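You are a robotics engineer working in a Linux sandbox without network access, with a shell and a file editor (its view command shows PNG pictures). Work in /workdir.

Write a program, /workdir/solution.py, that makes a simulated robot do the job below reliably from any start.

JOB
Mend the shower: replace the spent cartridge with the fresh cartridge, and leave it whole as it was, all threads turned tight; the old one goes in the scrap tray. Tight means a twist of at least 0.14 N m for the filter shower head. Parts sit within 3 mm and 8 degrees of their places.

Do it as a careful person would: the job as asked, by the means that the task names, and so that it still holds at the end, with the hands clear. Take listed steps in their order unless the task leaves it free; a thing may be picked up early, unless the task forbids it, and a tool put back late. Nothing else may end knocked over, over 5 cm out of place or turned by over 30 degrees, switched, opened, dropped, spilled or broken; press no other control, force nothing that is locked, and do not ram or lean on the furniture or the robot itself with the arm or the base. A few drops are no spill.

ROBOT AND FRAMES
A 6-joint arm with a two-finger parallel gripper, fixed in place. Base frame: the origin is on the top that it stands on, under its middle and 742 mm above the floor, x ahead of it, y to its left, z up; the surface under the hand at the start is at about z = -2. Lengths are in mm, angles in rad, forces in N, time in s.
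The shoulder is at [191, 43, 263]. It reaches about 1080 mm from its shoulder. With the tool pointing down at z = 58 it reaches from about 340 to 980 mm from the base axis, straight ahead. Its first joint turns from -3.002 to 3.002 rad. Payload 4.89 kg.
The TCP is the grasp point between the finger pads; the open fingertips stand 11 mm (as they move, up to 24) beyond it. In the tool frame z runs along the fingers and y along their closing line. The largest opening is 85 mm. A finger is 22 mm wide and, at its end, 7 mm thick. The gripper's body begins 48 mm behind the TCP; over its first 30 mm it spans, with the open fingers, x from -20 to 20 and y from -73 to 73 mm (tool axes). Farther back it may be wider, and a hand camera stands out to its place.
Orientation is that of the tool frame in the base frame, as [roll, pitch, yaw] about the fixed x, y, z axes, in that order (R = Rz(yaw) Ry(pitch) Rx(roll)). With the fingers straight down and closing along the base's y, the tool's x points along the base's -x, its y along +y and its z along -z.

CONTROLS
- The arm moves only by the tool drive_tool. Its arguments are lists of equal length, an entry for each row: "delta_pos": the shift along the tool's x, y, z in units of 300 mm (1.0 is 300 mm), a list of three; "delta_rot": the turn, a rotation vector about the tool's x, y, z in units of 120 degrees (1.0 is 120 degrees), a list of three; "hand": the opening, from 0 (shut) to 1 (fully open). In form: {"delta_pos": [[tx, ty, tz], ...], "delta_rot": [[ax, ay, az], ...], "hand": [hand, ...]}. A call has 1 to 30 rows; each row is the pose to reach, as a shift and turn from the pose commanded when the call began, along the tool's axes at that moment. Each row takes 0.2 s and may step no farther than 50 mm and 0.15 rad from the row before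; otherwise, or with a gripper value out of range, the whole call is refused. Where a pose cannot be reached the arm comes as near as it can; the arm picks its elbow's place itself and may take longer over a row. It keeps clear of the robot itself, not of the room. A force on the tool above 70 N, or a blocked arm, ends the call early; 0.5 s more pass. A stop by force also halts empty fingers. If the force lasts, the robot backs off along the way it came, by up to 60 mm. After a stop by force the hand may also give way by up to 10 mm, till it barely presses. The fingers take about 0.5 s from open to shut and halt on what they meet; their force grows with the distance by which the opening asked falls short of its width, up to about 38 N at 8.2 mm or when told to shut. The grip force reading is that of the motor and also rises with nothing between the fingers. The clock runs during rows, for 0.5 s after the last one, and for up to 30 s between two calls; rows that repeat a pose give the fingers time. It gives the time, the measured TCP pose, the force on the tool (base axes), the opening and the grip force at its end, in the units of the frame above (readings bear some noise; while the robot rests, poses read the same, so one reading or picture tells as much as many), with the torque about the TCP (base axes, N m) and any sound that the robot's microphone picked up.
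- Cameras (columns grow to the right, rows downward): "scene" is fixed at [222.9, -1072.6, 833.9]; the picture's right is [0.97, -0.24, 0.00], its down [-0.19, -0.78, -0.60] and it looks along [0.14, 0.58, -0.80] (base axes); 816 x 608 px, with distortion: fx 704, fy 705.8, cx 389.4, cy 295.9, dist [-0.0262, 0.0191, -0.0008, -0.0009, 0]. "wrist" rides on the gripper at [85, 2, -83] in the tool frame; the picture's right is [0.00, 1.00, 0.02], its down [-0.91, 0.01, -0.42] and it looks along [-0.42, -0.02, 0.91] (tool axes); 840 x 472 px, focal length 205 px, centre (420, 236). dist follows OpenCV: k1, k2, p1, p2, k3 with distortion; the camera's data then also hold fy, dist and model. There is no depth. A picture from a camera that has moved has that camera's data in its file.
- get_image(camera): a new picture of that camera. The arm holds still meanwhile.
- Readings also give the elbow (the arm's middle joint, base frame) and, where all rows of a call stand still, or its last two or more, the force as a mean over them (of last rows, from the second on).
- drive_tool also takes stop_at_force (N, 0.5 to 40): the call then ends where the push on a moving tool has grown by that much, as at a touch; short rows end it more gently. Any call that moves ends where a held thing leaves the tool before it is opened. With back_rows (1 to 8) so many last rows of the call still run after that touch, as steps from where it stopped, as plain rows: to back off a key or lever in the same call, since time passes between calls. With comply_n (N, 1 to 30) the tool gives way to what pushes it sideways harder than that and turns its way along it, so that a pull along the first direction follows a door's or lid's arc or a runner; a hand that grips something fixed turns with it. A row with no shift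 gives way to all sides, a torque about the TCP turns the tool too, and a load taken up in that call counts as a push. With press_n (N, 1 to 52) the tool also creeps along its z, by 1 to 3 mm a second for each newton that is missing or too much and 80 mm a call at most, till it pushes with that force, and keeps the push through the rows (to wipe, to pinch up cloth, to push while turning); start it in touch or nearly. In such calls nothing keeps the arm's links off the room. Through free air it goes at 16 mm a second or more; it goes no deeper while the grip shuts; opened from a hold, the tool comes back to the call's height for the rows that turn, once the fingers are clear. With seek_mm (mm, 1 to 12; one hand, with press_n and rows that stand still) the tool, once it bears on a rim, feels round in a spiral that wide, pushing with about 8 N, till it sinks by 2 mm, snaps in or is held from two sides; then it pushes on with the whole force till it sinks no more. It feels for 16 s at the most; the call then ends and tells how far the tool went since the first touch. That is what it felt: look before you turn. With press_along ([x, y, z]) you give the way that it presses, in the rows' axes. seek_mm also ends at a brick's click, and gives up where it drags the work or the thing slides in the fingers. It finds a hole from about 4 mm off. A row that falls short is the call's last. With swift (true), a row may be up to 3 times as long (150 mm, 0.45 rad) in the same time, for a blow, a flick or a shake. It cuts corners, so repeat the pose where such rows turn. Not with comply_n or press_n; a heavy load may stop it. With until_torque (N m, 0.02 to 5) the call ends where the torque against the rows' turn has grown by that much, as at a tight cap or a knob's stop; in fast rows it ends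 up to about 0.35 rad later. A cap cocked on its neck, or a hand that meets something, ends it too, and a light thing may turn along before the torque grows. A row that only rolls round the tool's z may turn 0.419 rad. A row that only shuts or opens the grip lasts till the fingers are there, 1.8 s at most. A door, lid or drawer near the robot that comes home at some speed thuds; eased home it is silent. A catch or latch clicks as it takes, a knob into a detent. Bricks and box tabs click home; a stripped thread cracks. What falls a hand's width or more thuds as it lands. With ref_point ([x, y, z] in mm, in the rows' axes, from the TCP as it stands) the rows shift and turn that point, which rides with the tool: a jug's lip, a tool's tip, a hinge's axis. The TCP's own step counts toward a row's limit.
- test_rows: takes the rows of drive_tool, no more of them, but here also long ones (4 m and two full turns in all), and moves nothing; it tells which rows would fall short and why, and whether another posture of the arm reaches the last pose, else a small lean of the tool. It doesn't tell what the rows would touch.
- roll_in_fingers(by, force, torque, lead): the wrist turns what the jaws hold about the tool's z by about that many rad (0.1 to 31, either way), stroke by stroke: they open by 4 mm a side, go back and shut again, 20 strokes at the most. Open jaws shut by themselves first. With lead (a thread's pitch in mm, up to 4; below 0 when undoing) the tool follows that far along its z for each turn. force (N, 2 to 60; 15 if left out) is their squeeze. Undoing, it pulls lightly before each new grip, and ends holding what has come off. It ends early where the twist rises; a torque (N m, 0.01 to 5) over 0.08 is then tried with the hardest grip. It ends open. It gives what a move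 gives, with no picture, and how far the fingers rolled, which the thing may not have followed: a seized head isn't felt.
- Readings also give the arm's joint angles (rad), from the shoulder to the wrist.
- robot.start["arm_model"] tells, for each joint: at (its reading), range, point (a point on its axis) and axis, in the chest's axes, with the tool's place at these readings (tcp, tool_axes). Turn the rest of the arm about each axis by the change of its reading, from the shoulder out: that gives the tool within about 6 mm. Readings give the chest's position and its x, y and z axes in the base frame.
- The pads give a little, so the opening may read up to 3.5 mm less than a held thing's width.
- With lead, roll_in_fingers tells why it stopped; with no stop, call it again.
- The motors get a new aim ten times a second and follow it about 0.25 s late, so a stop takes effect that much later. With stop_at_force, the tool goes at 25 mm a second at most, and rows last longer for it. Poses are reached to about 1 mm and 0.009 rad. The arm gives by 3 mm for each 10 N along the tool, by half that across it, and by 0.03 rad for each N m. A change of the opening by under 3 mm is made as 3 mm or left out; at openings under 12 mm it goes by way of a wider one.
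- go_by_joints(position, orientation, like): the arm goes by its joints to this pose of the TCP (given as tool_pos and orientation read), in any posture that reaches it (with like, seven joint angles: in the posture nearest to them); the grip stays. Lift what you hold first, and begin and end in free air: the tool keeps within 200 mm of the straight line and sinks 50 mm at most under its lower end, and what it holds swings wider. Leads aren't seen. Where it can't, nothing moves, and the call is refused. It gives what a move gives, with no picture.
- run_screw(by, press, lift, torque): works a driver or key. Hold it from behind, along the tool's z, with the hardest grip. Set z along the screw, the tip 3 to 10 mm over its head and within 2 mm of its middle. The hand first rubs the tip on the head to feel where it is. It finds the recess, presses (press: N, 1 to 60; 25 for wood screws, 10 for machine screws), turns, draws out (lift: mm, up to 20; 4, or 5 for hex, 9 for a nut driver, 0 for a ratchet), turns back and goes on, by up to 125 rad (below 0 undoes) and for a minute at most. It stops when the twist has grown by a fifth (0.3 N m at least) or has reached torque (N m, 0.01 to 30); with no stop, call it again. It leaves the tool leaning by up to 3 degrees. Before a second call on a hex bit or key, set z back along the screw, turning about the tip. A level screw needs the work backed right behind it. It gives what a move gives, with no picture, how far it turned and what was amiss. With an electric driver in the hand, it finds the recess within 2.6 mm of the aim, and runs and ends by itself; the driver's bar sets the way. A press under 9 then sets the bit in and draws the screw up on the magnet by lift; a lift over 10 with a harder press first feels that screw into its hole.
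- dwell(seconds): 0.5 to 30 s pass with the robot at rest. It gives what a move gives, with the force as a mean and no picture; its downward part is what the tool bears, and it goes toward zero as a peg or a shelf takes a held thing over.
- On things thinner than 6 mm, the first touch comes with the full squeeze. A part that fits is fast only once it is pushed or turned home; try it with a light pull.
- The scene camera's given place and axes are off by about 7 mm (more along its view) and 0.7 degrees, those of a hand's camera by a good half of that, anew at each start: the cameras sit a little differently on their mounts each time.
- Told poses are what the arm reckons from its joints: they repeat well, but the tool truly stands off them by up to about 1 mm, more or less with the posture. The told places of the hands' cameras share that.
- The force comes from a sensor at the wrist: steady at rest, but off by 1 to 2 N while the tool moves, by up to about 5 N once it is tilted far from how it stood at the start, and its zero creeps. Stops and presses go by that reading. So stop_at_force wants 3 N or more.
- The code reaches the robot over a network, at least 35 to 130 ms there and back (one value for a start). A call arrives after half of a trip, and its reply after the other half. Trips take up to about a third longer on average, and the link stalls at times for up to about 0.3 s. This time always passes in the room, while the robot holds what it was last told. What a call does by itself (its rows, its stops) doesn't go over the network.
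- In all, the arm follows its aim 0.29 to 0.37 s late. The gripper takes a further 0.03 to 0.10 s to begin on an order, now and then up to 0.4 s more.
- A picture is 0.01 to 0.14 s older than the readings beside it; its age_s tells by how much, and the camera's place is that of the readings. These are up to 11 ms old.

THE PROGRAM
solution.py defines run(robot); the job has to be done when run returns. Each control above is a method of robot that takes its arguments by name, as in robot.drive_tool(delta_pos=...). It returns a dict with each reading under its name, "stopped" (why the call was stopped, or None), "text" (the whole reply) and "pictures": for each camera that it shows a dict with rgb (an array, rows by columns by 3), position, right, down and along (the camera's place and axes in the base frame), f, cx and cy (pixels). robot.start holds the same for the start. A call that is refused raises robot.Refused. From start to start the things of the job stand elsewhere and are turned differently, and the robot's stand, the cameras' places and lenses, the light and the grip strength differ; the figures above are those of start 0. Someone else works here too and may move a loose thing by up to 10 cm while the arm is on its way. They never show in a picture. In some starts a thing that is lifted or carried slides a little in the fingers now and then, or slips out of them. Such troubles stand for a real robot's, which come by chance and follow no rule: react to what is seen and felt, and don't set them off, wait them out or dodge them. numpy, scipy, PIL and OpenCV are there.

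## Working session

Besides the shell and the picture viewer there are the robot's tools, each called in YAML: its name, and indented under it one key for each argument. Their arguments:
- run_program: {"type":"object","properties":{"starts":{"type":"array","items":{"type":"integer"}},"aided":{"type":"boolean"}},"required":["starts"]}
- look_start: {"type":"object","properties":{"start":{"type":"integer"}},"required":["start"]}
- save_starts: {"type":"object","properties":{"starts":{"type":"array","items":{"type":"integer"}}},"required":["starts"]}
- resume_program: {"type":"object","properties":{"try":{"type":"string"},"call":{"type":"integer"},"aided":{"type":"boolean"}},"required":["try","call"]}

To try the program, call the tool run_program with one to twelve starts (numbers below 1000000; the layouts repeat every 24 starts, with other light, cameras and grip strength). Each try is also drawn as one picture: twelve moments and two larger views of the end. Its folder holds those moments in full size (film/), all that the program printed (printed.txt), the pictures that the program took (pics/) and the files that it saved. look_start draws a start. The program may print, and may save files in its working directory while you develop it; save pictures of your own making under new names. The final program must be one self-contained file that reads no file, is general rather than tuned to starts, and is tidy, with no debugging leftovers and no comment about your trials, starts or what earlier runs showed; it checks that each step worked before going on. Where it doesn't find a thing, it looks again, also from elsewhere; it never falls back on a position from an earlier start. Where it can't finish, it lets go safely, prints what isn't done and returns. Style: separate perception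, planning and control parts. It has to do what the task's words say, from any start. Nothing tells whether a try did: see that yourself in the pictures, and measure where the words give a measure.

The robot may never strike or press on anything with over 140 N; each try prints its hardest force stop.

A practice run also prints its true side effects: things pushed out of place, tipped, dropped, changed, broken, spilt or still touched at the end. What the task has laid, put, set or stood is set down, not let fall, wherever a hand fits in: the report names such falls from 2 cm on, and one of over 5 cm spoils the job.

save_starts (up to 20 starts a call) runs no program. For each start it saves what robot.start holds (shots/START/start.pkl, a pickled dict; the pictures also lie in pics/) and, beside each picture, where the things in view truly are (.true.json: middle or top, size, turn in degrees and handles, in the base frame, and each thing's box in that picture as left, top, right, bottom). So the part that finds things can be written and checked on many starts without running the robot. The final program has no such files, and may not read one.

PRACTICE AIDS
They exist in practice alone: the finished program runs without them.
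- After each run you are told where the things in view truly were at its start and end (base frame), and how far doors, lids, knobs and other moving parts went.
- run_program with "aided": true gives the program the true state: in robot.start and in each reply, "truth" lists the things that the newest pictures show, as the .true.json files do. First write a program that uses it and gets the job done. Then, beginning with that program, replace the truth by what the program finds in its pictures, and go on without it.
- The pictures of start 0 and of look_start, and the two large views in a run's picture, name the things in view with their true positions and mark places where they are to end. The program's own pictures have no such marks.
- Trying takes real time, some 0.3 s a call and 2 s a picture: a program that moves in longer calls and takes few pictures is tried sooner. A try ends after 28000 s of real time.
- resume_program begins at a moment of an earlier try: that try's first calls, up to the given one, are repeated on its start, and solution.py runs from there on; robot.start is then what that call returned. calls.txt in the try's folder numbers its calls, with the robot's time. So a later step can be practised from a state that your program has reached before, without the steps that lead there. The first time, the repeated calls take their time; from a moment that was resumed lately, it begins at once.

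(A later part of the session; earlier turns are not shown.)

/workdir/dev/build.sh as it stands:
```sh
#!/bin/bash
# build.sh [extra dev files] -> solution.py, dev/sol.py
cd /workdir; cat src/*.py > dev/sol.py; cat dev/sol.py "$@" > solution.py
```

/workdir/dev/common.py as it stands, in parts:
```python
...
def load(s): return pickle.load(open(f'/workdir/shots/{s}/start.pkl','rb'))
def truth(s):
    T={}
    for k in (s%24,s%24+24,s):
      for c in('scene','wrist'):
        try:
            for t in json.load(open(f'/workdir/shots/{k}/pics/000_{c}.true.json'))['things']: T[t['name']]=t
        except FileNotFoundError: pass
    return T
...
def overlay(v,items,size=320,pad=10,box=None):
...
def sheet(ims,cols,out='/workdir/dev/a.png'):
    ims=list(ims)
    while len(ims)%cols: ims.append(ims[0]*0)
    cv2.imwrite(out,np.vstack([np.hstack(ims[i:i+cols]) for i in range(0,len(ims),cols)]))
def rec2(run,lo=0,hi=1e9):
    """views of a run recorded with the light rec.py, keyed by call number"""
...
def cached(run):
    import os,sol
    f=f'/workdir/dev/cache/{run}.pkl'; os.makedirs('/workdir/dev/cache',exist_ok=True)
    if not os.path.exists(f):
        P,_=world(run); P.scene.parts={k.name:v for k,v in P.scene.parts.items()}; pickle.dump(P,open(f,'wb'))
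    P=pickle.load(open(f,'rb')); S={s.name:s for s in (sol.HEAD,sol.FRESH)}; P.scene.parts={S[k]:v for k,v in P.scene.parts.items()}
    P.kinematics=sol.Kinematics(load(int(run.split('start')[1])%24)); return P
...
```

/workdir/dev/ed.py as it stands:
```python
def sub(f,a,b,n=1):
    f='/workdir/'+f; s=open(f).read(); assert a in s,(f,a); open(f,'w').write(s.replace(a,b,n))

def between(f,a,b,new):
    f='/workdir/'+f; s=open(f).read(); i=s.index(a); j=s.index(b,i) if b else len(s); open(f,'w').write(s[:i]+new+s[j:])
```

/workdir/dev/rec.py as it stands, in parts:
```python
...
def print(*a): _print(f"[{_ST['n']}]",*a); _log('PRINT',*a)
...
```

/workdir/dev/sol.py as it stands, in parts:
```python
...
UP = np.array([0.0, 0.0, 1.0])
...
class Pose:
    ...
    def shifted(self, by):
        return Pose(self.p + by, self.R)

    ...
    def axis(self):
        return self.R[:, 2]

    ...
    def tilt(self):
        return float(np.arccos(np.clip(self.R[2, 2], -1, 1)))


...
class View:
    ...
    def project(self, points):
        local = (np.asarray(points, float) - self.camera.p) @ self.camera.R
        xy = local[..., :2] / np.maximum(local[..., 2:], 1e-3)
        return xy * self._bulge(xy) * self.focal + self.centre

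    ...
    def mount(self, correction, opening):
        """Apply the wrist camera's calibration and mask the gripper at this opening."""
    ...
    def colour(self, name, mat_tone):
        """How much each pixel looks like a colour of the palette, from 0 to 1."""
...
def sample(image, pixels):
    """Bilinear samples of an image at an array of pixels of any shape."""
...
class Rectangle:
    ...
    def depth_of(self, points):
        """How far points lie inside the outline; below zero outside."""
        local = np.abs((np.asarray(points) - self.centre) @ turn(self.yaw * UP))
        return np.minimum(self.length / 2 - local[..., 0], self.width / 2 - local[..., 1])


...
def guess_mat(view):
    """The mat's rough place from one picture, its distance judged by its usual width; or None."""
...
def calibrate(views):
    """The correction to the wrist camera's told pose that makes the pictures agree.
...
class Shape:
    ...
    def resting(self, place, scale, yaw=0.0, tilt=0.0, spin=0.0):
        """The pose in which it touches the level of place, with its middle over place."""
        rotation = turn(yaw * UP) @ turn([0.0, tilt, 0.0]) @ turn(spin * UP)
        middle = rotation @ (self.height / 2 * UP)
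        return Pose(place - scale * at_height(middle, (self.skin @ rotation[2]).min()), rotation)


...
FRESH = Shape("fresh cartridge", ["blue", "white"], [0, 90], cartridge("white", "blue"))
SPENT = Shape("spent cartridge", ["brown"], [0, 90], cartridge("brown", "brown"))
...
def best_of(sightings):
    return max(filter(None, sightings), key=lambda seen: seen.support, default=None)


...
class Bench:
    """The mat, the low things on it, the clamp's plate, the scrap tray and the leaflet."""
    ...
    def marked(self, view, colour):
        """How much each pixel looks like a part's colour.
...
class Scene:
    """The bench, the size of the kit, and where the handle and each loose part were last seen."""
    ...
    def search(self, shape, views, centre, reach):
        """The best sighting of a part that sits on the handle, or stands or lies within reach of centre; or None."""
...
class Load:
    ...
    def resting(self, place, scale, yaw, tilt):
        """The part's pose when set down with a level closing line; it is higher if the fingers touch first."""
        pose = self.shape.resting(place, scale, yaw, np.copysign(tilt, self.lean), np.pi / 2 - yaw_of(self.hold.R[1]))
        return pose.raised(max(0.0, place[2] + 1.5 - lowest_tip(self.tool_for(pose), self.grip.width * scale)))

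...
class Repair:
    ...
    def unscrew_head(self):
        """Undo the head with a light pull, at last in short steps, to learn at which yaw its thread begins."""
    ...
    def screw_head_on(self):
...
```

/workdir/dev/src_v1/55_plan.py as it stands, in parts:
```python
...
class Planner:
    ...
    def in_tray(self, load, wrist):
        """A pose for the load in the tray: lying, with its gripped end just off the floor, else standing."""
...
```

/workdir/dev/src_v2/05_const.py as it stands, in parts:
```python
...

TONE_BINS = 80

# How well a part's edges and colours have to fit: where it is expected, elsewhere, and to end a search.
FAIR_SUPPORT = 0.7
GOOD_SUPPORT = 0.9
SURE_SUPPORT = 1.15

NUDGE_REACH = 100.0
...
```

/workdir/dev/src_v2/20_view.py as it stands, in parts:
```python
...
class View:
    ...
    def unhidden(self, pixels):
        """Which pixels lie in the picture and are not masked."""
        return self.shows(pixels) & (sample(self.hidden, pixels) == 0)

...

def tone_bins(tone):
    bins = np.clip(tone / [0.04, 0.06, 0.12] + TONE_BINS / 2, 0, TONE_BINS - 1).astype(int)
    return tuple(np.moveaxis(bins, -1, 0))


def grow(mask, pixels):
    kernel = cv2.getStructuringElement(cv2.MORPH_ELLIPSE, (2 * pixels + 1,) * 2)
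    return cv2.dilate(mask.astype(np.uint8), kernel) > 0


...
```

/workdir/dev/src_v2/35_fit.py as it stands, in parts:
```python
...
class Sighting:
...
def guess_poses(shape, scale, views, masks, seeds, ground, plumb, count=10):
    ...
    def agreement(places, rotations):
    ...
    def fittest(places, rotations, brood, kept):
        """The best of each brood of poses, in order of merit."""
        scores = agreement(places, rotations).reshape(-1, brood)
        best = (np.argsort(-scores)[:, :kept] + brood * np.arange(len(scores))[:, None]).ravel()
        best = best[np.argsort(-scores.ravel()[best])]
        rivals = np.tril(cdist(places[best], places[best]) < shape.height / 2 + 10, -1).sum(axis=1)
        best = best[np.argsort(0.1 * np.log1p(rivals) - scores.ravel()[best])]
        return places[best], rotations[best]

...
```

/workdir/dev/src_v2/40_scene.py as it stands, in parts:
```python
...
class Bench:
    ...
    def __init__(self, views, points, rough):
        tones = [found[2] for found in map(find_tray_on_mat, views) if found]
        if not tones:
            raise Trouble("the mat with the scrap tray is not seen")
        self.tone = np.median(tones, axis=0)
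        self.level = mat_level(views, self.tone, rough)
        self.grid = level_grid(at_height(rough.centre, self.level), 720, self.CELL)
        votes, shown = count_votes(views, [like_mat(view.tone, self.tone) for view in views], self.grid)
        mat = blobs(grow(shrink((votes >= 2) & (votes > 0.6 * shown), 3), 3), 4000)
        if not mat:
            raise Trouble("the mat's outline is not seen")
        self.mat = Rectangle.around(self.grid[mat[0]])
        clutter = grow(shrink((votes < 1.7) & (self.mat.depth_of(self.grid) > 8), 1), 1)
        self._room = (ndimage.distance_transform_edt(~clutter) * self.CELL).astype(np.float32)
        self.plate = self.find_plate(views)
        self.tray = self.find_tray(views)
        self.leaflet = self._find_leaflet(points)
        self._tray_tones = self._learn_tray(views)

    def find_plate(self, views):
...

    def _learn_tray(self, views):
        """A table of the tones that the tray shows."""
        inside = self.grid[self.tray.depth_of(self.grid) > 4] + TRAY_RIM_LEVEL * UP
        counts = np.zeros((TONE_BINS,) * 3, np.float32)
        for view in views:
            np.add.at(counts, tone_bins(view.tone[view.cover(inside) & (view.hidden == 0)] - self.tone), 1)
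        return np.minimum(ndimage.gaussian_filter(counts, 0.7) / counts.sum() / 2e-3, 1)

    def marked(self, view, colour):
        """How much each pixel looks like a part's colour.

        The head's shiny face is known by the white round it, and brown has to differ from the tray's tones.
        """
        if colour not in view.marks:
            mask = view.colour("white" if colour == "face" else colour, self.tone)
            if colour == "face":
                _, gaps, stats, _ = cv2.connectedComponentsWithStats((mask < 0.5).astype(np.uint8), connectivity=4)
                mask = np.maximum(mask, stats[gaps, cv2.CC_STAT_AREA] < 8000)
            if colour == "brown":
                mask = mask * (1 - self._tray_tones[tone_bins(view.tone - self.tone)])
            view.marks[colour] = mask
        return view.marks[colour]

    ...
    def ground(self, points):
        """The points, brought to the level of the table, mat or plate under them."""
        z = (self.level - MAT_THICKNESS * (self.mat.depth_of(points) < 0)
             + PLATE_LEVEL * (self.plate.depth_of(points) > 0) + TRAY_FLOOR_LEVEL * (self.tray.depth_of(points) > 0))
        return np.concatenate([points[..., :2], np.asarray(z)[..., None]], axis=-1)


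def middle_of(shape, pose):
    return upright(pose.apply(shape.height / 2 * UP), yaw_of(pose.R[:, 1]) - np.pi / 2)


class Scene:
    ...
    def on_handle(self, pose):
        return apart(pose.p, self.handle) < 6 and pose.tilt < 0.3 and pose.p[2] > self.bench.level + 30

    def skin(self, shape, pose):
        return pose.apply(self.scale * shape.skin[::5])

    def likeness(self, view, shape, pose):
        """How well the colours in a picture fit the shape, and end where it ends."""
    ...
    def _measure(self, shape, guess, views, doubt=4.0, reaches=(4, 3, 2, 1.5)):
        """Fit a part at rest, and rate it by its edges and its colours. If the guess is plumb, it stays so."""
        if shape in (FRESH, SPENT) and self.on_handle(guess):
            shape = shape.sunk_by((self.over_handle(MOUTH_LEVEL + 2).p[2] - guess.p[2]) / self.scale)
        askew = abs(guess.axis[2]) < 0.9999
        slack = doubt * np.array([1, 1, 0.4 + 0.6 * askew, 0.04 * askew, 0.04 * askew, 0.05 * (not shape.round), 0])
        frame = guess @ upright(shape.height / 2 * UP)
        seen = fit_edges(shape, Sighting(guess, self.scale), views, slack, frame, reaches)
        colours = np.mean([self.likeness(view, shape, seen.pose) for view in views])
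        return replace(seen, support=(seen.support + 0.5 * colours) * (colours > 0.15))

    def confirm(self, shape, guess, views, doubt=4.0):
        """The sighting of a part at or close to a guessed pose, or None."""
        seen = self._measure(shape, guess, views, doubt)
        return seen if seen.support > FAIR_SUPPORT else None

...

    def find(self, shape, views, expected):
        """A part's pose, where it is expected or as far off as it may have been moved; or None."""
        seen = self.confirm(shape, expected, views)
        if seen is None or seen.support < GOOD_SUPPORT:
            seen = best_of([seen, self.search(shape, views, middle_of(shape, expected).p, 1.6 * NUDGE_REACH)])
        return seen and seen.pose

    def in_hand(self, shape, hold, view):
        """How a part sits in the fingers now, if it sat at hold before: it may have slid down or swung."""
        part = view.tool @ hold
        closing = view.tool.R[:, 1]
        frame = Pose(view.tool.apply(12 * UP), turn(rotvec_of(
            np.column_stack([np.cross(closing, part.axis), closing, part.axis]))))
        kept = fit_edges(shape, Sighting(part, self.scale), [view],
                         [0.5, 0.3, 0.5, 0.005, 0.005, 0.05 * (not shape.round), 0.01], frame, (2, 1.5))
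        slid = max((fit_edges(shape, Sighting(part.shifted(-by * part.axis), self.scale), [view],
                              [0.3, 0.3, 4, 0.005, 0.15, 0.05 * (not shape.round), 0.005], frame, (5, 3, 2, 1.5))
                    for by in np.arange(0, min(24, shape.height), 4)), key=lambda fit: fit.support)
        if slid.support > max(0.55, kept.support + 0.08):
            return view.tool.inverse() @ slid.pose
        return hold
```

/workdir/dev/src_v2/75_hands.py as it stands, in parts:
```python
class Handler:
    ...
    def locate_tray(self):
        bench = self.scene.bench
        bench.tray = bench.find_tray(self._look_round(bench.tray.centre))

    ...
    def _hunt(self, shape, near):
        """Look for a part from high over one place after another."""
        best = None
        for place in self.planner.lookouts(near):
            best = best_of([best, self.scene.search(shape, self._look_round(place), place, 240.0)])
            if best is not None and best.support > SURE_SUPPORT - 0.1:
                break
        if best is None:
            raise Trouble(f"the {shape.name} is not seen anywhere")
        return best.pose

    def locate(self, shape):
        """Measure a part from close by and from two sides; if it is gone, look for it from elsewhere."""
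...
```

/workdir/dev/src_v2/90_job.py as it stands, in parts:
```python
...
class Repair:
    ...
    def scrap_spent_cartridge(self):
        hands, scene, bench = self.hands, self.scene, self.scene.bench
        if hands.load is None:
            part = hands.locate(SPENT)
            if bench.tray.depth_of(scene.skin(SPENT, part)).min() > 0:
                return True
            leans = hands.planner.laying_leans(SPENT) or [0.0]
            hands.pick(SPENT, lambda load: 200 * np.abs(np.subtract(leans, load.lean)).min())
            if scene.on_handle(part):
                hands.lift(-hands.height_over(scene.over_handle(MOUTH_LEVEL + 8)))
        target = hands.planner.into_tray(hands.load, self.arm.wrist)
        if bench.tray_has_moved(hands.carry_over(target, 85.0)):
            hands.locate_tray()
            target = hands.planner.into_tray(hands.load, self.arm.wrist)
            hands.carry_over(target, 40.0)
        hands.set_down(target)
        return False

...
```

run_program:
  starts: [26,59,37,41,42,45,25,27,28,29,30,31]
  aided: true

```text
start 26: the program did not end by itself; ended at 60 s after 29 calls; force stops 0; side effects: none; picture: runs/023_start26/film.png
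truly, at the start (base frame, mm): clamped shower handle middle [935.0, 80.0, -47.0], turned 75.0 degrees; fresh cartridge middle [940.0, -182.0, -58.0], turned 49.0 degrees; filter shower head middle [935.0, 80.0, 62.0], turned -64.0 degrees; scrap tray top [932.0, 321.0, -99.0], turned 139.0 degrees; shower filter leaflet middle [653.0, 26.0, 22.0], turned 98.0 degrees; brown hand towel middle [300.0, 16.0, 2.0], its own corners [[416.0, 277.0, 2.0], [104.0, 219.0, 2.0], [187.0, -236.0, 2.0], [499.0, -177.0, 2.0]], 100% lying open
truly, at the end (base frame, mm): clamped shower handle middle [935.0, 80.0, -47.0], turned 75.0 degrees; fresh cartridge middle [940.0, -182.0, -58.0], turned 49.0 degrees; filter shower head middle [935.0, 80.0, 62.0], turned -64.0 degrees; scrap tray top [932.0, 321.0, -99.0], turned 139.0 degrees; shower kit board middle [928.0, 64.0, -92.0], turned 99.0 degrees; shower filter leaflet middle [653.0, 26.0, 22.0], turned 98.0 degrees; scrap tray middle [932.0, 321.0, -87.0], turned 139.0 degrees

start 59: the program ran to its end; ended at 676 s after 288 calls; force stops 0; side effects: none; picture: runs/023_start59/film.png
truly, at the start (base frame, mm): clamped shower handle middle [891.0, -186.0, -51.0], turned 104.0 degrees; fresh cartridge middle [912.0, -406.0, -61.0], turned -157.0 degrees; filter shower head middle [891.0, -186.0, 53.0], turned 98.0 degrees; scrap tray top [971.0, 72.0, -100.0], turned 159.0 degrees; shower filter leaflet middle [674.0, -110.0, 21.0], turned 94.0 degrees; brown hand towel middle [327.0, -72.0, 1.0], its own corners [[472.0, 174.0, 2.0], [155.0, 151.0, 2.0], [186.0, -309.0, 2.0], [503.0, -287.0, 2.0]], 100% lying open
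truly, at the end (base frame, mm): clamped shower handle middle [891.0, -186.0, -51.0], turned 103.0 degrees; filter shower head middle [891.0, -186.0, 50.0], turned 94.0 degrees; spent cartridge middle [947.0, 78.0, -89.0], turned -5.0 degrees; scrap tray top [971.0, 72.0, -100.0], turned 159.0 degrees; shower filter leaflet middle [674.0, -110.0, 21.0], turned 94.0 degrees; shower kit board middle [955.0, -145.0, -94.0], turned 93.0 degrees; scrap tray middle [971.0, 72.0, -90.0], turned 159.0 degrees
[287] The shower is mended.

start 37: the program ran to its end; ended at 636 s after 274 calls; force stops 0; side effects: none; picture: runs/023_start37/film.png
truly, at the start (base frame, mm): clamped shower handle middle [876.0, 1.0, -50.0], turned 120.0 degrees; fresh cartridge middle [934.0, -138.0, -61.0], turned -175.0 degrees; filter shower head middle [876.0, 1.0, 61.0], turned 128.0 degrees; scrap tray top [956.0, 210.0, -102.0], turned -122.0 degrees
truly, at the end (base frame, mm): clamped shower handle middle [877.0, 1.0, -50.0], turned 119.0 degrees; filter shower head middle [877.0, 1.0, 58.0], turned 122.0 degrees; spent cartridge middle [955.0, 217.0, -90.0], turned -2.0 degrees; scrap tray top [957.0, 210.0, -102.0], turned -122.0 degrees; shower filter leaflet middle [644.0, -39.0, 19.0], turned 93.0 degrees; shower kit board middle [926.0, -25.0, -95.0], turned 93.0 degrees; scrap tray middle [957.0, 210.0, -91.0], turned -122.0 degrees
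[273] The shower is mended.

start 41: the program did not end by itself; ended at 59 s after 29 calls; force stops 0; side effects: none; picture: runs/023_start41/film.png
truly, at the start (base frame, mm): clamped shower handle middle [901.0, 42.0, -54.0], turned 126.0 degrees; fresh cartridge middle [925.0, -224.0, -65.0], turned -55.0 degrees; filter shower head middle [901.0, 42.0, 49.0], turned 126.0 degrees; scrap tray top [957.0, 253.0, -104.0], turned 137.0 degrees; brown hand towel middle [303.0, 25.0, -3.0], its own corners [[430.0, 281.0, -2.0], [116.0, 236.0, -2.0], [180.0, -221.0, -2.0], [494.0, -176.0, -2.0]], 100% lying open; shower filter leaflet middle [639.0, 75.0, 17.0], turned 97.0 degrees
truly, at the end (base frame, mm): clamped shower handle middle [901.0, 42.0, -54.0], turned 126.0 degrees; fresh cartridge middle [925.0, -224.0, -65.0], turned -55.0 degrees; filter shower head middle [901.0, 42.0, 49.0], turned 126.0 degrees; scrap tray top [957.0, 253.0, -104.0], turned 137.0 degrees; shower kit board middle [922.0, 22.0, -98.0], turned 95.0 degrees; shower filter leaflet middle [639.0, 75.0, 17.0], turned 97.0 degrees; scrap tray middle [957.0, 253.0, -92.0], turned 137.0 degrees

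start 42: the simulator could not run this start; take another

start 45: the program ran to its end; ended at 755 s after 360 calls; force stops 0; side effects: none; picture: runs/023_start45/film.png
truly, at the start (base frame, mm): clamped shower handle middle [880.0, 146.0, -48.0], turned 112.0 degrees; fresh cartridge middle [955.0, -52.0, -59.0], turned 59.0 degrees; filter shower head middle [880.0, 146.0, 56.0], turned 112.0 degrees; scrap tray top [877.0, 404.0, -99.0], turned 138.0 degrees; brown hand towel middle [292.0, 69.0, 2.0], its own corners [[385.0, 339.0, 2.0], [79.0, 253.0, 2.0], [202.0, -192.0, 2.0], [508.0, -106.0, 2.0]], 100% lying open
truly, at the end (base frame, mm): clamped shower handle middle [879.0, 147.0, -48.0], turned 112.0 degrees; filter shower head middle [879.0, 147.0, 56.0], turned 116.0 degrees; spent cartridge middle [869.0, 389.0, -87.0], turned -147.0 degrees; scrap tray top [877.0, 404.0, -99.0], turned 138.0 degrees; shower kit board middle [916.0, 165.0, -92.0], turned 104.0 degrees; shower filter leaflet middle [638.0, 129.0, 22.0], turned 103.0 degrees; scrap tray middle [877.0, 404.0, -87.0], turned 138.0 degrees
[228] Trying again: a move was cut short (stopped in row 9: the held thing left the tool; the commanded pose is now the measured one).
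[359] The shower is mended.

start 25: the simulator could not run this start; take another

start 27: the program ran to its end; ended at 620 s after 249 calls; force stops 0; side effects: none; picture: runs/023_start27/film.png
truly, at the start (base frame, mm): clamped shower handle middle [203.0, -469.0, 56.0], turned -92.0 degrees; fresh cartridge middle [341.0, -284.0, 45.0], turned -90.0 degrees; filter shower head middle [203.0, -469.0, 164.0], turned 177.0 degrees; scrap tray top [233.0, -746.0, 5.0], turned -19.0 degrees
truly, at the end (base frame, mm): clamped shower handle middle [204.0, -469.0, 56.0], turned -92.0 degrees; filter shower head middle [204.0, -469.0, 161.0], turned -111.0 degrees; spent cartridge middle [233.0, -747.0, 17.0], turned 72.0 degrees; scrap tray top [233.0, -746.0, 5.0], turned -19.0 degrees; shower kit board middle [285.0, -514.0, 12.0], turned -90.0 degrees; scrap tray middle [233.0, -746.0, 16.0], turned -19.0 degrees
[248] The shower is mended.

start 28: the program ran to its end; ended at 1363 s after 466 calls; force stops 0; side effects: none; picture: runs/023_start28/film.png
truly, at the start (base frame, mm): clamped shower handle middle [266.0, -483.0, 60.0], turned -79.0 degrees; fresh cartridge middle [282.0, -321.0, 49.0], turned 8.0 degrees; filter shower head middle [266.0, -483.0, 164.0], turned 37.0 degrees; scrap tray top [211.0, -773.0, 9.0], turned -84.0 degrees; shower kit board middle [247.0, -560.0, 16.0], turned -90.0 degrees
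truly, at the end (base frame, mm): clamped shower handle middle [266.0, -483.0, 60.0], turned -79.0 degrees; filter shower head middle [266.0, -483.0, 163.0], turned -79.0 degrees; spent cartridge middle [214.0, -781.0, 20.0], turned -82.0 degrees; scrap tray top [211.0, -773.0, 9.0], turned -84.0 degrees; shower kit board middle [247.0, -560.0, 16.0], turned -90.0 degrees; shower filter leaflet middle [547.0, -588.0, 130.0], turned -94.0 degrees
[253] Trying again: the spent cartridge is not seen anywhere.
[465] The shower is mended.

start 29: the program ran to its end; ended at 652 s after 275 calls; force stops 0; side effects: none; picture: runs/023_start29/film.png
truly, at the start (base frame, mm): clamped shower handle middle [278.0, -503.0, 56.0], turned -85.0 degrees; fresh cartridge middle [371.0, -235.0, 45.0], turned 177.0 degrees; filter shower head middle [278.0, -503.0, 162.0], turned 44.0 degrees; scrap tray top [350.0, -728.0, 5.0], turned 8.0 degrees; shower filter leaflet middle [631.0, -379.0, 126.0], turned -79.0 degrees
truly, at the end (base frame, mm): clamped shower handle middle [277.0, -503.0, 56.0], turned -85.0 degrees; filter shower head middle [277.0, -503.0, 161.0], turned -78.0 degrees; spent cartridge middle [346.0, -717.0, 16.0], turned -68.0 degrees; scrap tray top [351.0, -729.0, 5.0], turned 8.0 degrees; shower kit board middle [345.0, -480.0, 12.0], turned -84.0 degrees; scrap tray middle [351.0, -729.0, 15.0], turned 8.0 degrees
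[274] The shower is mended.

start 30: the program did not end by itself; ended at 58 s after 29 calls; force stops 0; side effects: none; picture: runs/023_start30/film.png
truly, at the start (base frame, mm): clamped shower handle middle [432.0, -98.0, 60.0], turned -44.0 degrees; fresh cartridge middle [394.0, 74.0, 48.0], turned 173.0 degrees; filter shower head middle [432.0, -98.0, 168.0], turned 101.0 degrees; scrap tray top [632.0, -347.0, 7.0], turned 113.0 degrees
truly, at the end (base frame, mm): clamped shower handle middle [432.0, -98.0, 60.0], turned -44.0 degrees; fresh cartridge middle [394.0, 74.0, 48.0], turned 173.0 degrees; filter shower head middle [432.0, -98.0, 168.0], turned 101.0 degrees; scrap tray top [632.0, -347.0, 7.0], turned 113.0 degrees; shower kit board middle [518.0, -142.0, 14.0], turned -51.0 degrees; shower filter leaflet middle [726.0, 54.0, 128.0], turned -49.0 degrees; scrap tray middle [632.0, -347.0, 17.0], turned 113.0 degrees

start 31: the program did not end by itself; ended at 59 s after 29 calls; force stops 0; side effects: none; picture: runs/023_start31/film.png
truly, at the start (base frame, mm): clamped shower handle middle [405.0, -462.0, 57.0], turned -37.0 degrees; fresh cartridge middle [311.0, -289.0, 46.0], turned 30.0 degrees; filter shower head middle [405.0, -462.0, 166.0], turned -37.0 degrees; scrap tray top [393.0, -696.0, 4.0], turned -34.0 degrees
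truly, at the end (base frame, mm): clamped shower handle middle [405.0, -462.0, 57.0], turned -37.0 degrees; fresh cartridge middle [311.0, -289.0, 46.0], turned 30.0 degrees; filter shower head middle [405.0, -462.0, 166.0], turned -37.0 degrees; scrap tray top [393.0, -696.0, 4.0], turned -34.0 degrees; shower kit board middle [386.0, -440.0, 11.0], turned -78.0 degrees; shower filter leaflet middle [679.0, -416.0, 125.0], turned -80.0 degrees; scrap tray middle [393.0, -696.0, 15.0], turned -34.0 degrees
```

```bash
cd /workdir && ls runs/023_start26 runs/023_start42 runs/023_start25; tail -3 runs/023_start26/printed.txt runs/023_start26/trace.txt runs/023_start26/calls.txt | cut -c1-200; grep -h "search\|real" runs/023_*/trace.txt | cut -c1-150; cd dev; cat > t1.py <<'E'
from common import *; from sol import *
import resource,time
for run in sys.argv[1:]:
    V=rec2(run,0,40); sv=[v for v in V.values() if v.tag.endswith('survey/_pictures_from')][:12]
    rough=guess_mat([v for v in V.values() if '_find_mat' in v.tag][-1]); m=lambda:resource.getrusage(0).ru_maxrss//1000
    print(m()); corr,pts=calibrate(sv); b=Bench([v.mount(corr,85) for v in sv],pts,rough); s=Scene(b,sv[-4:]); print(m()); t=time.time()
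    import sol; sol.SURE_SUPPORT=9
    r=s.search(FRESH,sv[:4]+sv[-4:],b.mat.centre,b.mat.length/2); print(r.support,m(),time.time()-t)
E
python t1.py 023_start27
```

```text
runs/023_start25:
pics
printed.txt
solution.py
trace.txt

runs/023_start26:
calls.txt
film
film.png
pics
printed.txt
solution.py
trace.txt

runs/023_start42:
pics
printed.txt
solution.py
trace.txt
[30 60s]   search fresh cartridge 8 1.19 err [-0.3 -0.2  0. ] tilt 0/0
[250 620s] real 1544 cpu 108
[30 59s]   search fresh cartridge 8 1.17 err [ 0.1  0.1 -0.7] tilt 0/0
[164 332s]   search spent cartridge 2 None
[173 365s]   search spent cartridge 4 None
[183 415s]   search spent cartridge 4 None
[193 454s]   search spent cartridge 4 None
[203 495s]   search spent cartridge 4 None
[213 546s]   search spent cartridge 4 None
[223 593s]   search spent cartridge 4 None
[233 634s]   search spent cartridge 4 None
[243 676s]   search spent cartridge 4 None
[253 711s]   search spent cartridge 4 None
[264 750s]   search spent cartridge 4 None
[274 790s]   search spent cartridge 4 None
[284 833s]   search spent cartridge 4 None
[294 882s]   search spent cartridge 4 0.94 err [ 1.8 -0.  -1.8] tilt 92/90
[304 929s]   search spent cartridge 4 None
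[314 979s]   search spent cartridge 4 None
[324 1017s]   search spent cartridge 4 None
[334 1064s]   search spent cartridge 4 None
[344 1103s]   search spent cartridge 4 None
[467 1363s] real 2360 cpu 434
[30 58s]   search fresh cartridge 8 1.17 err [ 0.8 -0.8  0.9] tilt 0/0
[155 384s]   search spent cartridge 2 1.28 err [ 0.5 -0.3  0.8] tilt 91/90
[276 652s] real 1584 cpu 117
[30 61s]   search fresh cartridge 8 1.20 err [ 0.5 -1.2 -1.4] tilt 0/0
[275 636s] real 1609 cpu 105
[30 59s]   search fresh cartridge 8 1.17 err [ 0.1  0.2 -0.5] tilt 0/0
[240 496s]   search fresh cartridge 4 1.27 err [ 0.5  0.2 -0.6] tilt 0/0
[361 755s] real 1770 cpu 117
[30 54s]   search fresh cartridge 8 1.19 err [-1.4 -0.8 -1.3] tilt 0/0
[160 377s]   search spent cartridge 2 1.36 err [-0.4 -0.7 -2. ] tilt 90/90
[289 676s] real 1613 cpu 118
305
393
1.1893463028510611 1443 41.29624652862549tail: option used in invalid context -- 3
```

```bash
cd /workdir && cat runs/023_start26/printed.txt | tail -n 3 | cut -c1-200; PYTHONPATH=dev python - <<'E'
from ed import *
sub('src/35_fit.py','''        scores = agreement(places, rotations).reshape(-1, brood)
''','''        scores = [agreement(places[i:i + 500], rotations[i:i + 500]) for i in range(0, len(places), 500)]
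        scores = np.concatenate(scores).reshape(-1, brood)
''')
E
dev/build.sh; grep -h "find spent" runs/023_*/trace.txt | cut -c1-150 | sed 's/find spent cartridge//' | grep -v "tilt 0/0"; cd dev; python t1.py 023_start27; cat > t2.py <<'E'
from common import *; from sol import *
ims=[]
for run,n in (('023_start28',164),('023_start29',155),('023_start59',160)):
    s=cached(run).scene; s.parts={}
    for v in list(rec2(run,n-4,n).values())[-2:]:
        c=np.array(v.truth['spent cartridge']['centre']); p=v.project(c); h=90*v.focal[0]/np.linalg.norm(v.camera.p-c)
        print(run,sample(v.tone,p[None])-s.bench.tone,sample(v.tone,p[None]+[[25,0],[0,25]])-s.bench.tone)
        ims.append(overlay(v,[],180,0,[p-h,p+h])); 
        for m in (v.colour('brown',s.bench.tone),s.bench.marked(v,'brown')): v.rgb=np.repeat((255*m).astype(np.uint8)[...,None],3,2); ims.append(overlay(v,[],180,0,[p-h,p+h]))
sheet(ims,6)
E
python t2.py | tr -d '\n'
```

```text
[125 344s]    2 [ 276.2 -759.9   17. ] moved [-0.9 -1.4 -1.4] tilt 90 sup 1.31 err [ 1.2 -0.4 -0.3] tilt 90/90
[164 332s]    2 None err [-1.4 10.6  1.1] tilt 90/90
[348 1127s]    2 [ 171.6 -787.    17.5] moved [-1.1 -1.1 -2.5] tilt 89 sup 0.94 err [ 0.6 -0.2 -1.6] tilt 89/90
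[155 384s]    2 [ 305.8 -733.7   17.6] moved [-3.  10.  -1.2] tilt 91 sup 1.27 err [ 0.5 -0.3  0.8] tilt 91/90
[146 348s]    2 [958.9 261.3 -90.7] moved [ 0.2 -3.3 -0.3] tilt 92 sup 1.22 err [ 1.3 -0.8 -2.1] tilt 92/90
[214 436s]    2 [892.7 352.9 -87.1] moved [-0.2  1.4 -0.6] tilt 92 sup 1.28 err [ 1.   0.9 -1.5] tilt 92/90
[160 377s]    2 [950.5 119.5 -90.9] moved [-9.7  0.3 -1.4] tilt 90 sup 1.35 err [-0.4 -0.7 -2. ] tilt 90/90
305
392
1.1893463028510611 420 34.48682618141174
023_start28 [[ 0.45 -0.34  0.18]] [[ 0.65 -0.45 -0.16] [ 0.47 -0.35  0.09]]023_start28 [[ 0.44 -0.33  0.17]] [[ 0.55 -0.37 -0.17] [ 0.64 -0.44 -0.04]]023_start29 [[ 0.49 -0.66 -0.12]] [[ 1.07 -0.11 -0.89] [ 0.47 -0.7  -0.02]]023_start29 [[ 0.49 -0.68 -0.02]] [[ 0.49 -0.69 -0.03] [ 1.06 -0.12 -0.6 ]]023_start59 [[ 0.44 -0.3  -0.06]] [[ 0.93 -0.28 -0.43] [ 0.45 -0.27 -0.11]]023_start59 [[ 0.44 -0.29  0.  ]] [[ 0.61 -0.28 -0.2 ] [ 0.92 -0.26 -0.3 ]]
```

View /workdir/dev/a.png

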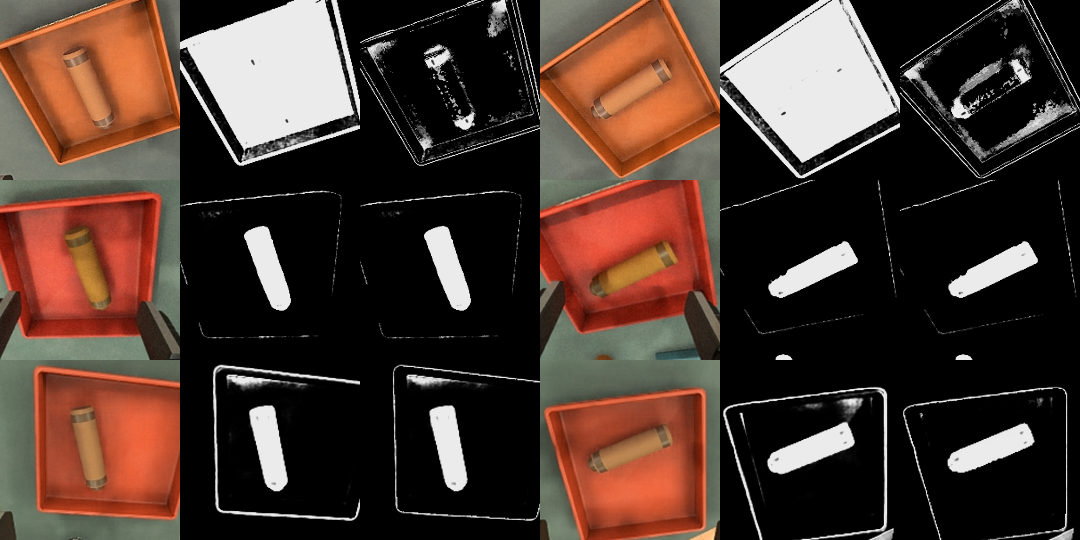

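```bash
cd /workdir && PYTHONPATH=dev python - <<'E'
from ed import *
S='src/40_scene.py'
sub(S,"(seen.support + 0.5 * colours) * (colours > 0.15))","(seen.support + 0.5 * max(colours, 0)) * (colours > 0.15 or seen.support > 0.75))")
between(S,'    def find(self','    def in_hand','''    def find(self, shape, views, expected):
        """A part's pose, where it is expected or as far off as it may have rolled or been moved; or None."""
        rolls = np.arange(-48, 49, 6) if shape.round and abs(expected.axis[2]) < 0.2 else [0.0]
        seen = best_of(self.confirm(shape, expected.shifted(by * np.cross(expected.axis, UP)), views) for by in rolls)
        if seen is None or seen.support < GOOD_SUPPORT:
            seen = best_of([seen, self.search(shape, views, middle_of(shape, expected).p, 1.6 * NUDGE_REACH)])
        return seen and seen.pose

''')
sub(S,"/ counts.sum() / 2e-3","/ counts.sum() / 5e-3")
sub('src/05_const.py','SURE_SUPPORT = 1.15','SURE_SUPPORT = 1.08')
sub('src/75_hands.py','best.support > SURE_SUPPORT - 0.1','best.support > SURE_SUPPORT')
sub('src/90_job.py','''            part = hands.locate(SPENT)
            if bench.tray.depth_of(scene.skin(SPENT, part)).min() > 0:
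                return True
''','''            part = hands.locate(SPENT)
            if not scene.on_handle(part) and not scene.in_tray(SPENT):
                hands.locate_tray()
            if scene.in_tray(SPENT):
                return True
''')
sub(S,'''    def skin(self, shape''','''    def in_tray(self, shape):
        return self.bench.tray.depth_of(self.skin(shape, self.parts[shape])).min() > -2

    def skin(self, shape''')
E
dev/build.sh; cd dev; rm cache/023_*; cat > t2.py <<'E'
from common import *; from sol import *
for run,n in (('023_start28',164),('023_start29',155),('023_start59',160)):
    s=cached(run).scene; s.parts={}; V=list(rec2(run,n-4,n).values())[-2:]; t=V[0].truth['spent cartridge']; c=np.array(t['centre'])
    r=s.search(SPENT,V,c,160); print(run,r and r.support)
    b=best_of(s._measure(SPENT,SPENT.resting(s.bench.ground(c),s.scale,y,np.pi/2),V) for y in np.arange(0,6.28,.15))
    print([round(float(s._measure(SPENT,b.pose.shifted(by*np.cross(b.pose.axis,UP)),V).support),2) for by in range(-48,49,6)],[s.likeness(v,SPENT,b.pose) for v in V])
E
python t2.py; cat ../runs/023_start45/trace.txt | cut -c1-210 | sed -n 2,60p | grep -v "^.*find sieve"
```

```text
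023_start28 None
[0.0, 0.0, 0.0, 0.0, 0.0, 0.0, 0.0, 0.6, 0.82, 0.52, 0.34, 0.0, 0.0, 0.0, 0.0, 0.0, 0.0] [np.float64(0.2665676400065422), np.float64(0.26784051954746246)]
023_start29 1.2757207139334459
[0.0, 0.0, 0.0, 0.0, 0.0, 0.0, 0.42, 0.63, 1.26, 0.7, 0.47, 0.0, 0.0, 0.0, 0.0, 0.0, 0.0] [np.float64(0.9983162705791688), np.float64(0.9036860188061837)]
023_start59 1.359936874699876
[0.0, 0.0, 0.0, 0.0, 0.0, 0.0, 0.43, 0.66, 1.36, 0.76, 0.38, 0.27, 0.0, 0.0, 0.0, 0.0, 0.0] [np.float64(0.9989647443435388), np.float64(0.9766173483803868)]
[30 59s] survey scale 1.010 handle [ 879.8  146.2 -102. ] corr [4.9 1.6 1.8] err [-0.2  0.2  1. ] [143.0, 105.0, 110.0] plate yaw 112.0 0.4 head err [-0.2  0.2 -0.4] tilt 0/0 dyaw 0.2
[34 67s]   find shower head 2 [879.8 146.2  -3. ] moved [0.  0.  0.2] tilt 0 sup 1.16 err [-0.2  0.2 -0.2] tilt 0/0 dyaw 0.4
[154 302s] DONE unscrew_head -5.7:-0.02 -3.1:-0.03 -2.2:-0.04 90.9 90.9 91.0 91.1 91.1 91.2 91.2 91.2 91.3 91.4 91.4 91.5 91.5 91.5 91.6 91.7 91.7 91.8 91.6 91.7 91.8 91.8 91.9 91.9 92.0 92.1 92.1 92.5 92.6 93.
[157 309s]   SLID shower head [3.6 0.2 1.2] err [ 1.1 -0.2 -2. ] tilt 3/5 dyaw 0.1 before err [ 2.  -0.8 -0.7] tilt 0/5 dyaw 0.8
[161 318s]   lower shower head -2.0 [-0.1  0.1 -2. ] [0.3, -0.4, 0.3] err [ 0.4 -0.6 -1.2] tilt 0/2 dyaw 0.1
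[167 331s]   find shower head 2 [ 817.4  280.8 -103.5] moved [-2.2  2.8 -1.6] tilt 0 sup 1.03 err [ 0.4 -0.2 -0.7] tilt 0/0 dyaw -0.1
[167 331s] DONE put_head_aside
[177 353s]  picked sieve cap op 23.6/23.7 grip 0 19.4 lean -0 [ 0.1  0.  26.7] err [-0.  -0.1 -0.1] tilt 0/0
[183 366s]   lower sieve cap -1.5 [-0.3  0.3 -1.5] [0.6, -0.7, 0.6] err [0.4 0.3 0. ] tilt 0/0
[190 379s] DONE put_cap_aside
[194 387s]   find spent cartridge 2 [879.7 145.8 -56.2] moved [-0.1 -0.3 -1.3] tilt 0 sup 1.32 err [-0.3 -0.2 -1.3] tilt 0/0
[200 402s]  picked spent cartridge op 22.8/22.6 grip 0 41.1 lean 46 [58.6 -0.  72.3] err [-0.3 -0.2 -1.3] tilt 0/0
[203 412s]   SLID spent cartridge [-2.  -0.4  1.8] err [ 1.  -0.6 -2. ] tilt 80/82 before err [ 0.9 -1.  -0.7] tilt 82/82
[207 422s]   lower spent cartridge -9.5 [ 0.4  0.6 -9.5] [0.6, 0.1, -0.8] err [ 0.4 -0.5 -4.2] tilt 82/89
[214 436s]   find spent cartridge 2 [892.7 352.9 -87.1] moved [-0.2  1.4 -0.6] tilt 92 sup 1.28 err [ 1.   0.9 -1.5] tilt 92/90
[214 436s] DONE scrap_spent_cartridge
[218 447s]   find fresh cartridge 2 [ 955.   -52.4 -103.7] moved [-0.1 -0.6 -0.3] tilt 0 sup 1.19 err [ 0.  -0.4 -0.8] tilt 0/0
[226 463s]  picked fresh cartridge op 22.8/22.6 grip 0 40.9 lean 0 [ 0.7  0.  91.3] err [ 0.2 -0.5 -0.8] tilt 0/1
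[228 468s] STOP stopped in row 9: the held thing left the tool; the commanded pose is now the measured one [924.0, 49.5, 120.9] [0.2, -0.6, 1.1] 0.0
[228 468s]    extra {'heard': 'thud'}
[228 468s] PRINT Trying again: a move was cut short (stopped in row 9: the held thing left the tool; the commanded pose is now the measured one).
[240 496s]   search fresh cartridge 4 1.27 err [ 0.5  0.2 -0.6] tilt 0/0
[244 508s]   find fresh cartridge 2 [ 946.3  -27.  -103.9] moved [-0.2 -0.2 -0.4] tilt 0 sup 1.27 err [ 0.3 -0.  -1. ] tilt 0/0
[251 522s]  picked fresh cartridge op 22.8/22.6 grip 0 41.0 lean 0 [ 0.6 -0.  91.1] err [ 0.7 -0.2 -1. ] tilt 0/1
[256 534s]   lower fresh cartridge None [ 0.3  0.4 -9.5] [0.5, -0.6, 0.3] err [ 0.1 -0.  -1.4] tilt 0/1
[265 553s]   find fresh cartridge 2 [879.3 146.3 -56.1] moved [-0.4  0.5 -1.1] tilt 0 sup 1.23 err [ 0.3  0.3 -1.1] tilt 0/0
[265 553s] DONE insert_fresh_cartridge
[277 577s]  picked sieve cap op 23.6/23.7 grip 0 19.3 lean -0 [ 0.1  0.  27.6] err [-0.1 -0.5  0.2] tilt 0/1
[282 588s]   lower sieve cap -1.4 [ 0.1 -0.1 -1.4] [0.5, -0.8, 1.9] err [-0.5 -0.8  0. ] tilt 0/1
[289 601s] DONE refit_cap
[293 610s]   find shower head 2 [ 817.3  280.6 -103.4] moved [-0.1 -0.2  0.1] tilt 0 sup 1.10 err [ 0.3 -0.4 -0.6] tilt 0/0 dyaw 0.1
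[299 625s]  picked shower head op 68.0/68.2 grip 0 40.3 lean -0 [-0.2  0.  89.1] err [ 0.2 -0.7 -0.6] tilt 0/0 dyaw 0.1
[305 639s]   lower shower head -0.7 [ 0.2 -0.1 -0.7] [0.5, -0.6, 1.4] err [-0.2  0.1 -0.3] tilt 0/0 dyaw -0.2
[359 750s]   find shower head 2 [879.7 146.8  -3.6] moved [0.8 0.1 0. ] tilt 0 sup 1.09 err [ 0.9 -0.3 -0.8] tilt 0/0 dyaw -0.2
[359 750s] DONE screw_head_on 3.3:0.05 3.1:0.03 3.1:0.03 3.1:0.05 3.2:0.05 3.1:0.06 2.1:0.07 1.0:-0.16! 0.21 0.2 0.2 0.22 0.23 0.24 0.24 0.25 0.26 0.25 0.25 0.25 0.25 0.5
[359 750s] PRINT The shower is mended.
[361 755s] real 1770 cpu 117
[361 755s] END yaw off 4.0
```

```bash
cd /workdir && PYTHONPATH=dev python - <<'E'
from ed import *
S='src/40_scene.py'
between(S,'    def _learn_tray','    def marked','''    def _unlike_tray(self, view):
        """How much each pixel differs in hue from the tray's floor in the same picture, from 0 to 1."""
        floor = view.project(self.grid[self.tray.depth_of(self.grid) > 10])
        floor = floor[view.unhidden(floor)]
        if len(floor) < 300:
            return 1.0
        off = view.tone - np.median(sample(view.tone, floor), axis=0)
        return np.clip((np.hypot(np.minimum(off[..., 0], 0), off[..., 1]) - 0.08) / 0.06, 0, 1)

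''')
sub(S,"mask = mask * (1 - self._tray_tones[tone_bins(view.tone - self.tone)])","mask = mask * self._unlike_tray(view)")
sub(S,"        self._tray_tones = self._learn_tray(views)\n","")
sub(S,"differ from the tray's tones","differ from the tray's hue")
sub(S,"np.arange(-48, 49, 6)","np.arange(-52, 53, 4)")
between('src/20_view.py','def tone_bins','def grow','')
sub('src/05_const.py','TONE_BINS = 80\n\n','')
s=open('dev/t2.py').read().replace("for run,n in","ims=[]\nfor run,n in").replace("('023_start59',160)","('023_start59',160),('021_start17',187),('023_start27',125),('023_start37',146)")
s=s[:s.index("    print([round")]+'''    print(b.support,[round(float(s.likeness(v,SPENT,b.pose)),2) for v in V]); v=V[0]; p=v.project(c); h=90*v.focal[0]/np.linalg.norm(v.camera.p-c); ims.append(overlay(v,[],150,0,[p-h,p+h]))
    v.rgb=np.repeat((255*s.bench.marked(v,'brown')).astype(np.uint8)[...,None],3,2); ims.append(overlay(v,[],150,0,[p-h,p+h]))
sheet(ims,6)
'''
open('dev/t2.py','w').write(s)
E
dev/build.sh; cd dev; python t2.py | paste - -
```

```text
023_start28 1.1175711664681633	1.1066067784403761 [0.84, 0.85]
023_start29 1.261057517855087	1.2489815102433361 [1.0, 0.9]
023_start59 1.359871359328099	1.3566464731473389 [1.0, 0.98]
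021_start17 1.2236863685639825	0.457122682262797 [0.5, 0.21]
023_start27 1.332618496829273	1.3039379199095404 [0.97, 0.96]
023_start37 1.2828307205190261	1.276534731235976 [0.93, 0.96]
```

View /workdir/dev/a.png

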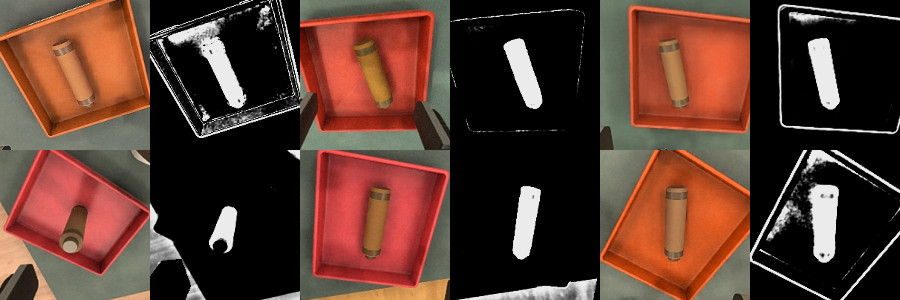

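```bash
cd /workdir && for r in runs/02[13]_start*; do grep -q "END yaw" $r/trace.txt && python - $r <<'E'
import sys,re
t=open(sys.argv[1]+'/trace.txt').read()
g=lambda p:(re.findall(p,t) or [''])[-1]
print(sys.argv[1][-7:],'plate',g(r'plate yaw (\S+ \S+)'),'|',g(r'DONE unscrew_head.*')[-62:],'|',g(r'lower shower head (\S+ \[.*?\]).*(tilt.*)'),'END',g(r'END yaw off (.*)'),'\n    ',g(r'DONE screw_head_on(.*?)!'))
E
done
```

```text
start12 plate -80.0 -0.3 | 1 91.1 91.2 91.2 91.9 93.7 95.1 96.5 thread yaw 91 undone 22.4 | ('-0.0 [ 0.4  0.7 -0. ]', 'tilt 0/0 dyaw -0.6') END 6.0 
      4.3:0.02 3.1:0.02 3.2:0.02 3.1:0.02 3.1:0.02 3.1:0.03 1.1:0.02 1.7:-0.16
start17 plate 126.0 -0.6 |  85.8 85.9 85.9 87.3 88.1 89.8 91.3 thread yaw 109 undone 19.1 | ('1.1 [ 0.1 -0.3  1.1]', 'tilt 0/2 dyaw 0.6') END -41.0 
      3.5:0.04 3.1:0.01 3.1:0.07 3.1:0.03 3.1:0.05 1.9:0.04 1.3:-0.13
start18 plate 141.0 -0.2 |  89.6 89.5 89.5 89.6 91.7 93.0 94.8 thread yaw -82 undone 18.3 |  END 83.0 
     
start35 plate 104.0 -0.2 |  |  END -6.0 
     
start27 plate -92.0 2.0 | .2 98.3 98.4 98.4 98.5 99.5 1.9 3.1 thread yaw 136 undone 12.3 | ('-1.2 [ 0.2  0.2 -1.2]', 'tilt 0/1 dyaw 0.4') END -19.0 
      2.3:0.04 3.1:0.03 3.1:0.03 2.5:0.04 0.6:0.04 1.7:0.04 1.5:0.04 1.7:0.03 1.5:-0.16
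start28 plate -79.0 -0.1 | .1 0.1 0.2 0.7 0.8 0.9 1.6 4.2 7.9 thread yaw -100 undone 16.9 | ('-1.0 [-0.  -0.5 -1. ]', 'tilt 0/0 dyaw 0.5') END 0.0 
      4.3:0.04 3.1:0.04 3.1:0.04 3.1:0.04 2.0:0.02 1.2:0.04 1.7:-0.11
start29 plate -85.0 -0.2 | 6 99.7 0.1 0.1 0.2 0.3 1.9 3.9 6.4 thread yaw -157 undone 15.8 | ('-1.9 [ 0.3 -0.4 -1.9]', 'tilt 0/0 dyaw 0.3') END 7.0 
      3.3:0.06 3.1:0.05 3.1:0.04 3.2:0.05 1.9:0.04 1.3:0.06 1.7:-0.14
start37 plate 120.0 -0.6 |  96.3 96.4 96.5 96.6 96.6 97.4 0.5 thread yaw -130 undone 14.6 | ('-1.1 [-0.7  0.9 -1.1]', 'tilt 0/0 dyaw 0.6') END 3.0 
      5.6:0.02 3.2:0.03 3.1:0.03 1.5:0.01 1.7:0.03 1.7:0.02 1.5:0.02 1.7:0.04 1.5:-0.18
start45 plate 112.0 0.4 | 0 95.7 95.8 95.9 95.9 97.0 99.2 0.7 thread yaw -73 undone 22.3 | ('-0.7 [ 0.2 -0.1 -0.7]', 'tilt 0/0 dyaw -0.2') END 4.0 
      3.3:0.05 3.1:0.03 3.1:0.03 3.1:0.05 3.2:0.05 3.1:0.06 2.1:0.07 1.0:-0.16
start59 plate 104.0 -0.5 | 88.3 87.1 87.1 87.2 89.1 91.0 92.7 thread yaw -104 undone 15.8 | ('1.3 [-0.1  0.3  1.3]', 'tilt 0/0 dyaw -0.0') END -9.0 
      3.2:0.04 3.1:0.05 3.2:0.03 3.1:0.05 2.0:0.06 1.2:0.04 1.7:0.05 1.5:0.04 1.7:0.04 1.5:-0.14
```

```bash
cd /workdir && python - <<'E'
import pickle
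R=pickle.load(open('runs/023_start27/rec.pkl','rb')); T={}
for r in R:
    for t in r['truth'] or []: T[t['name']]=t
print(list(T)); print(T['filter shower head'])
E
```

```text
['clamped shower handle', 'fresh cartridge', 'filter shower head', 'scrap tray', 'shower kit board', 'shower filter leaflet', 'sieve cap', 'spent cartridge', 'blue pyjama top']
{'name': 'filter shower head', 'centre': [204.0, -469.0, 161.0], 'size': [69.0, 38.0, 118.0], 'yaw': -111.0, 'tilt': 0, 'foot_top_z': [102.0, 221.0]}
```

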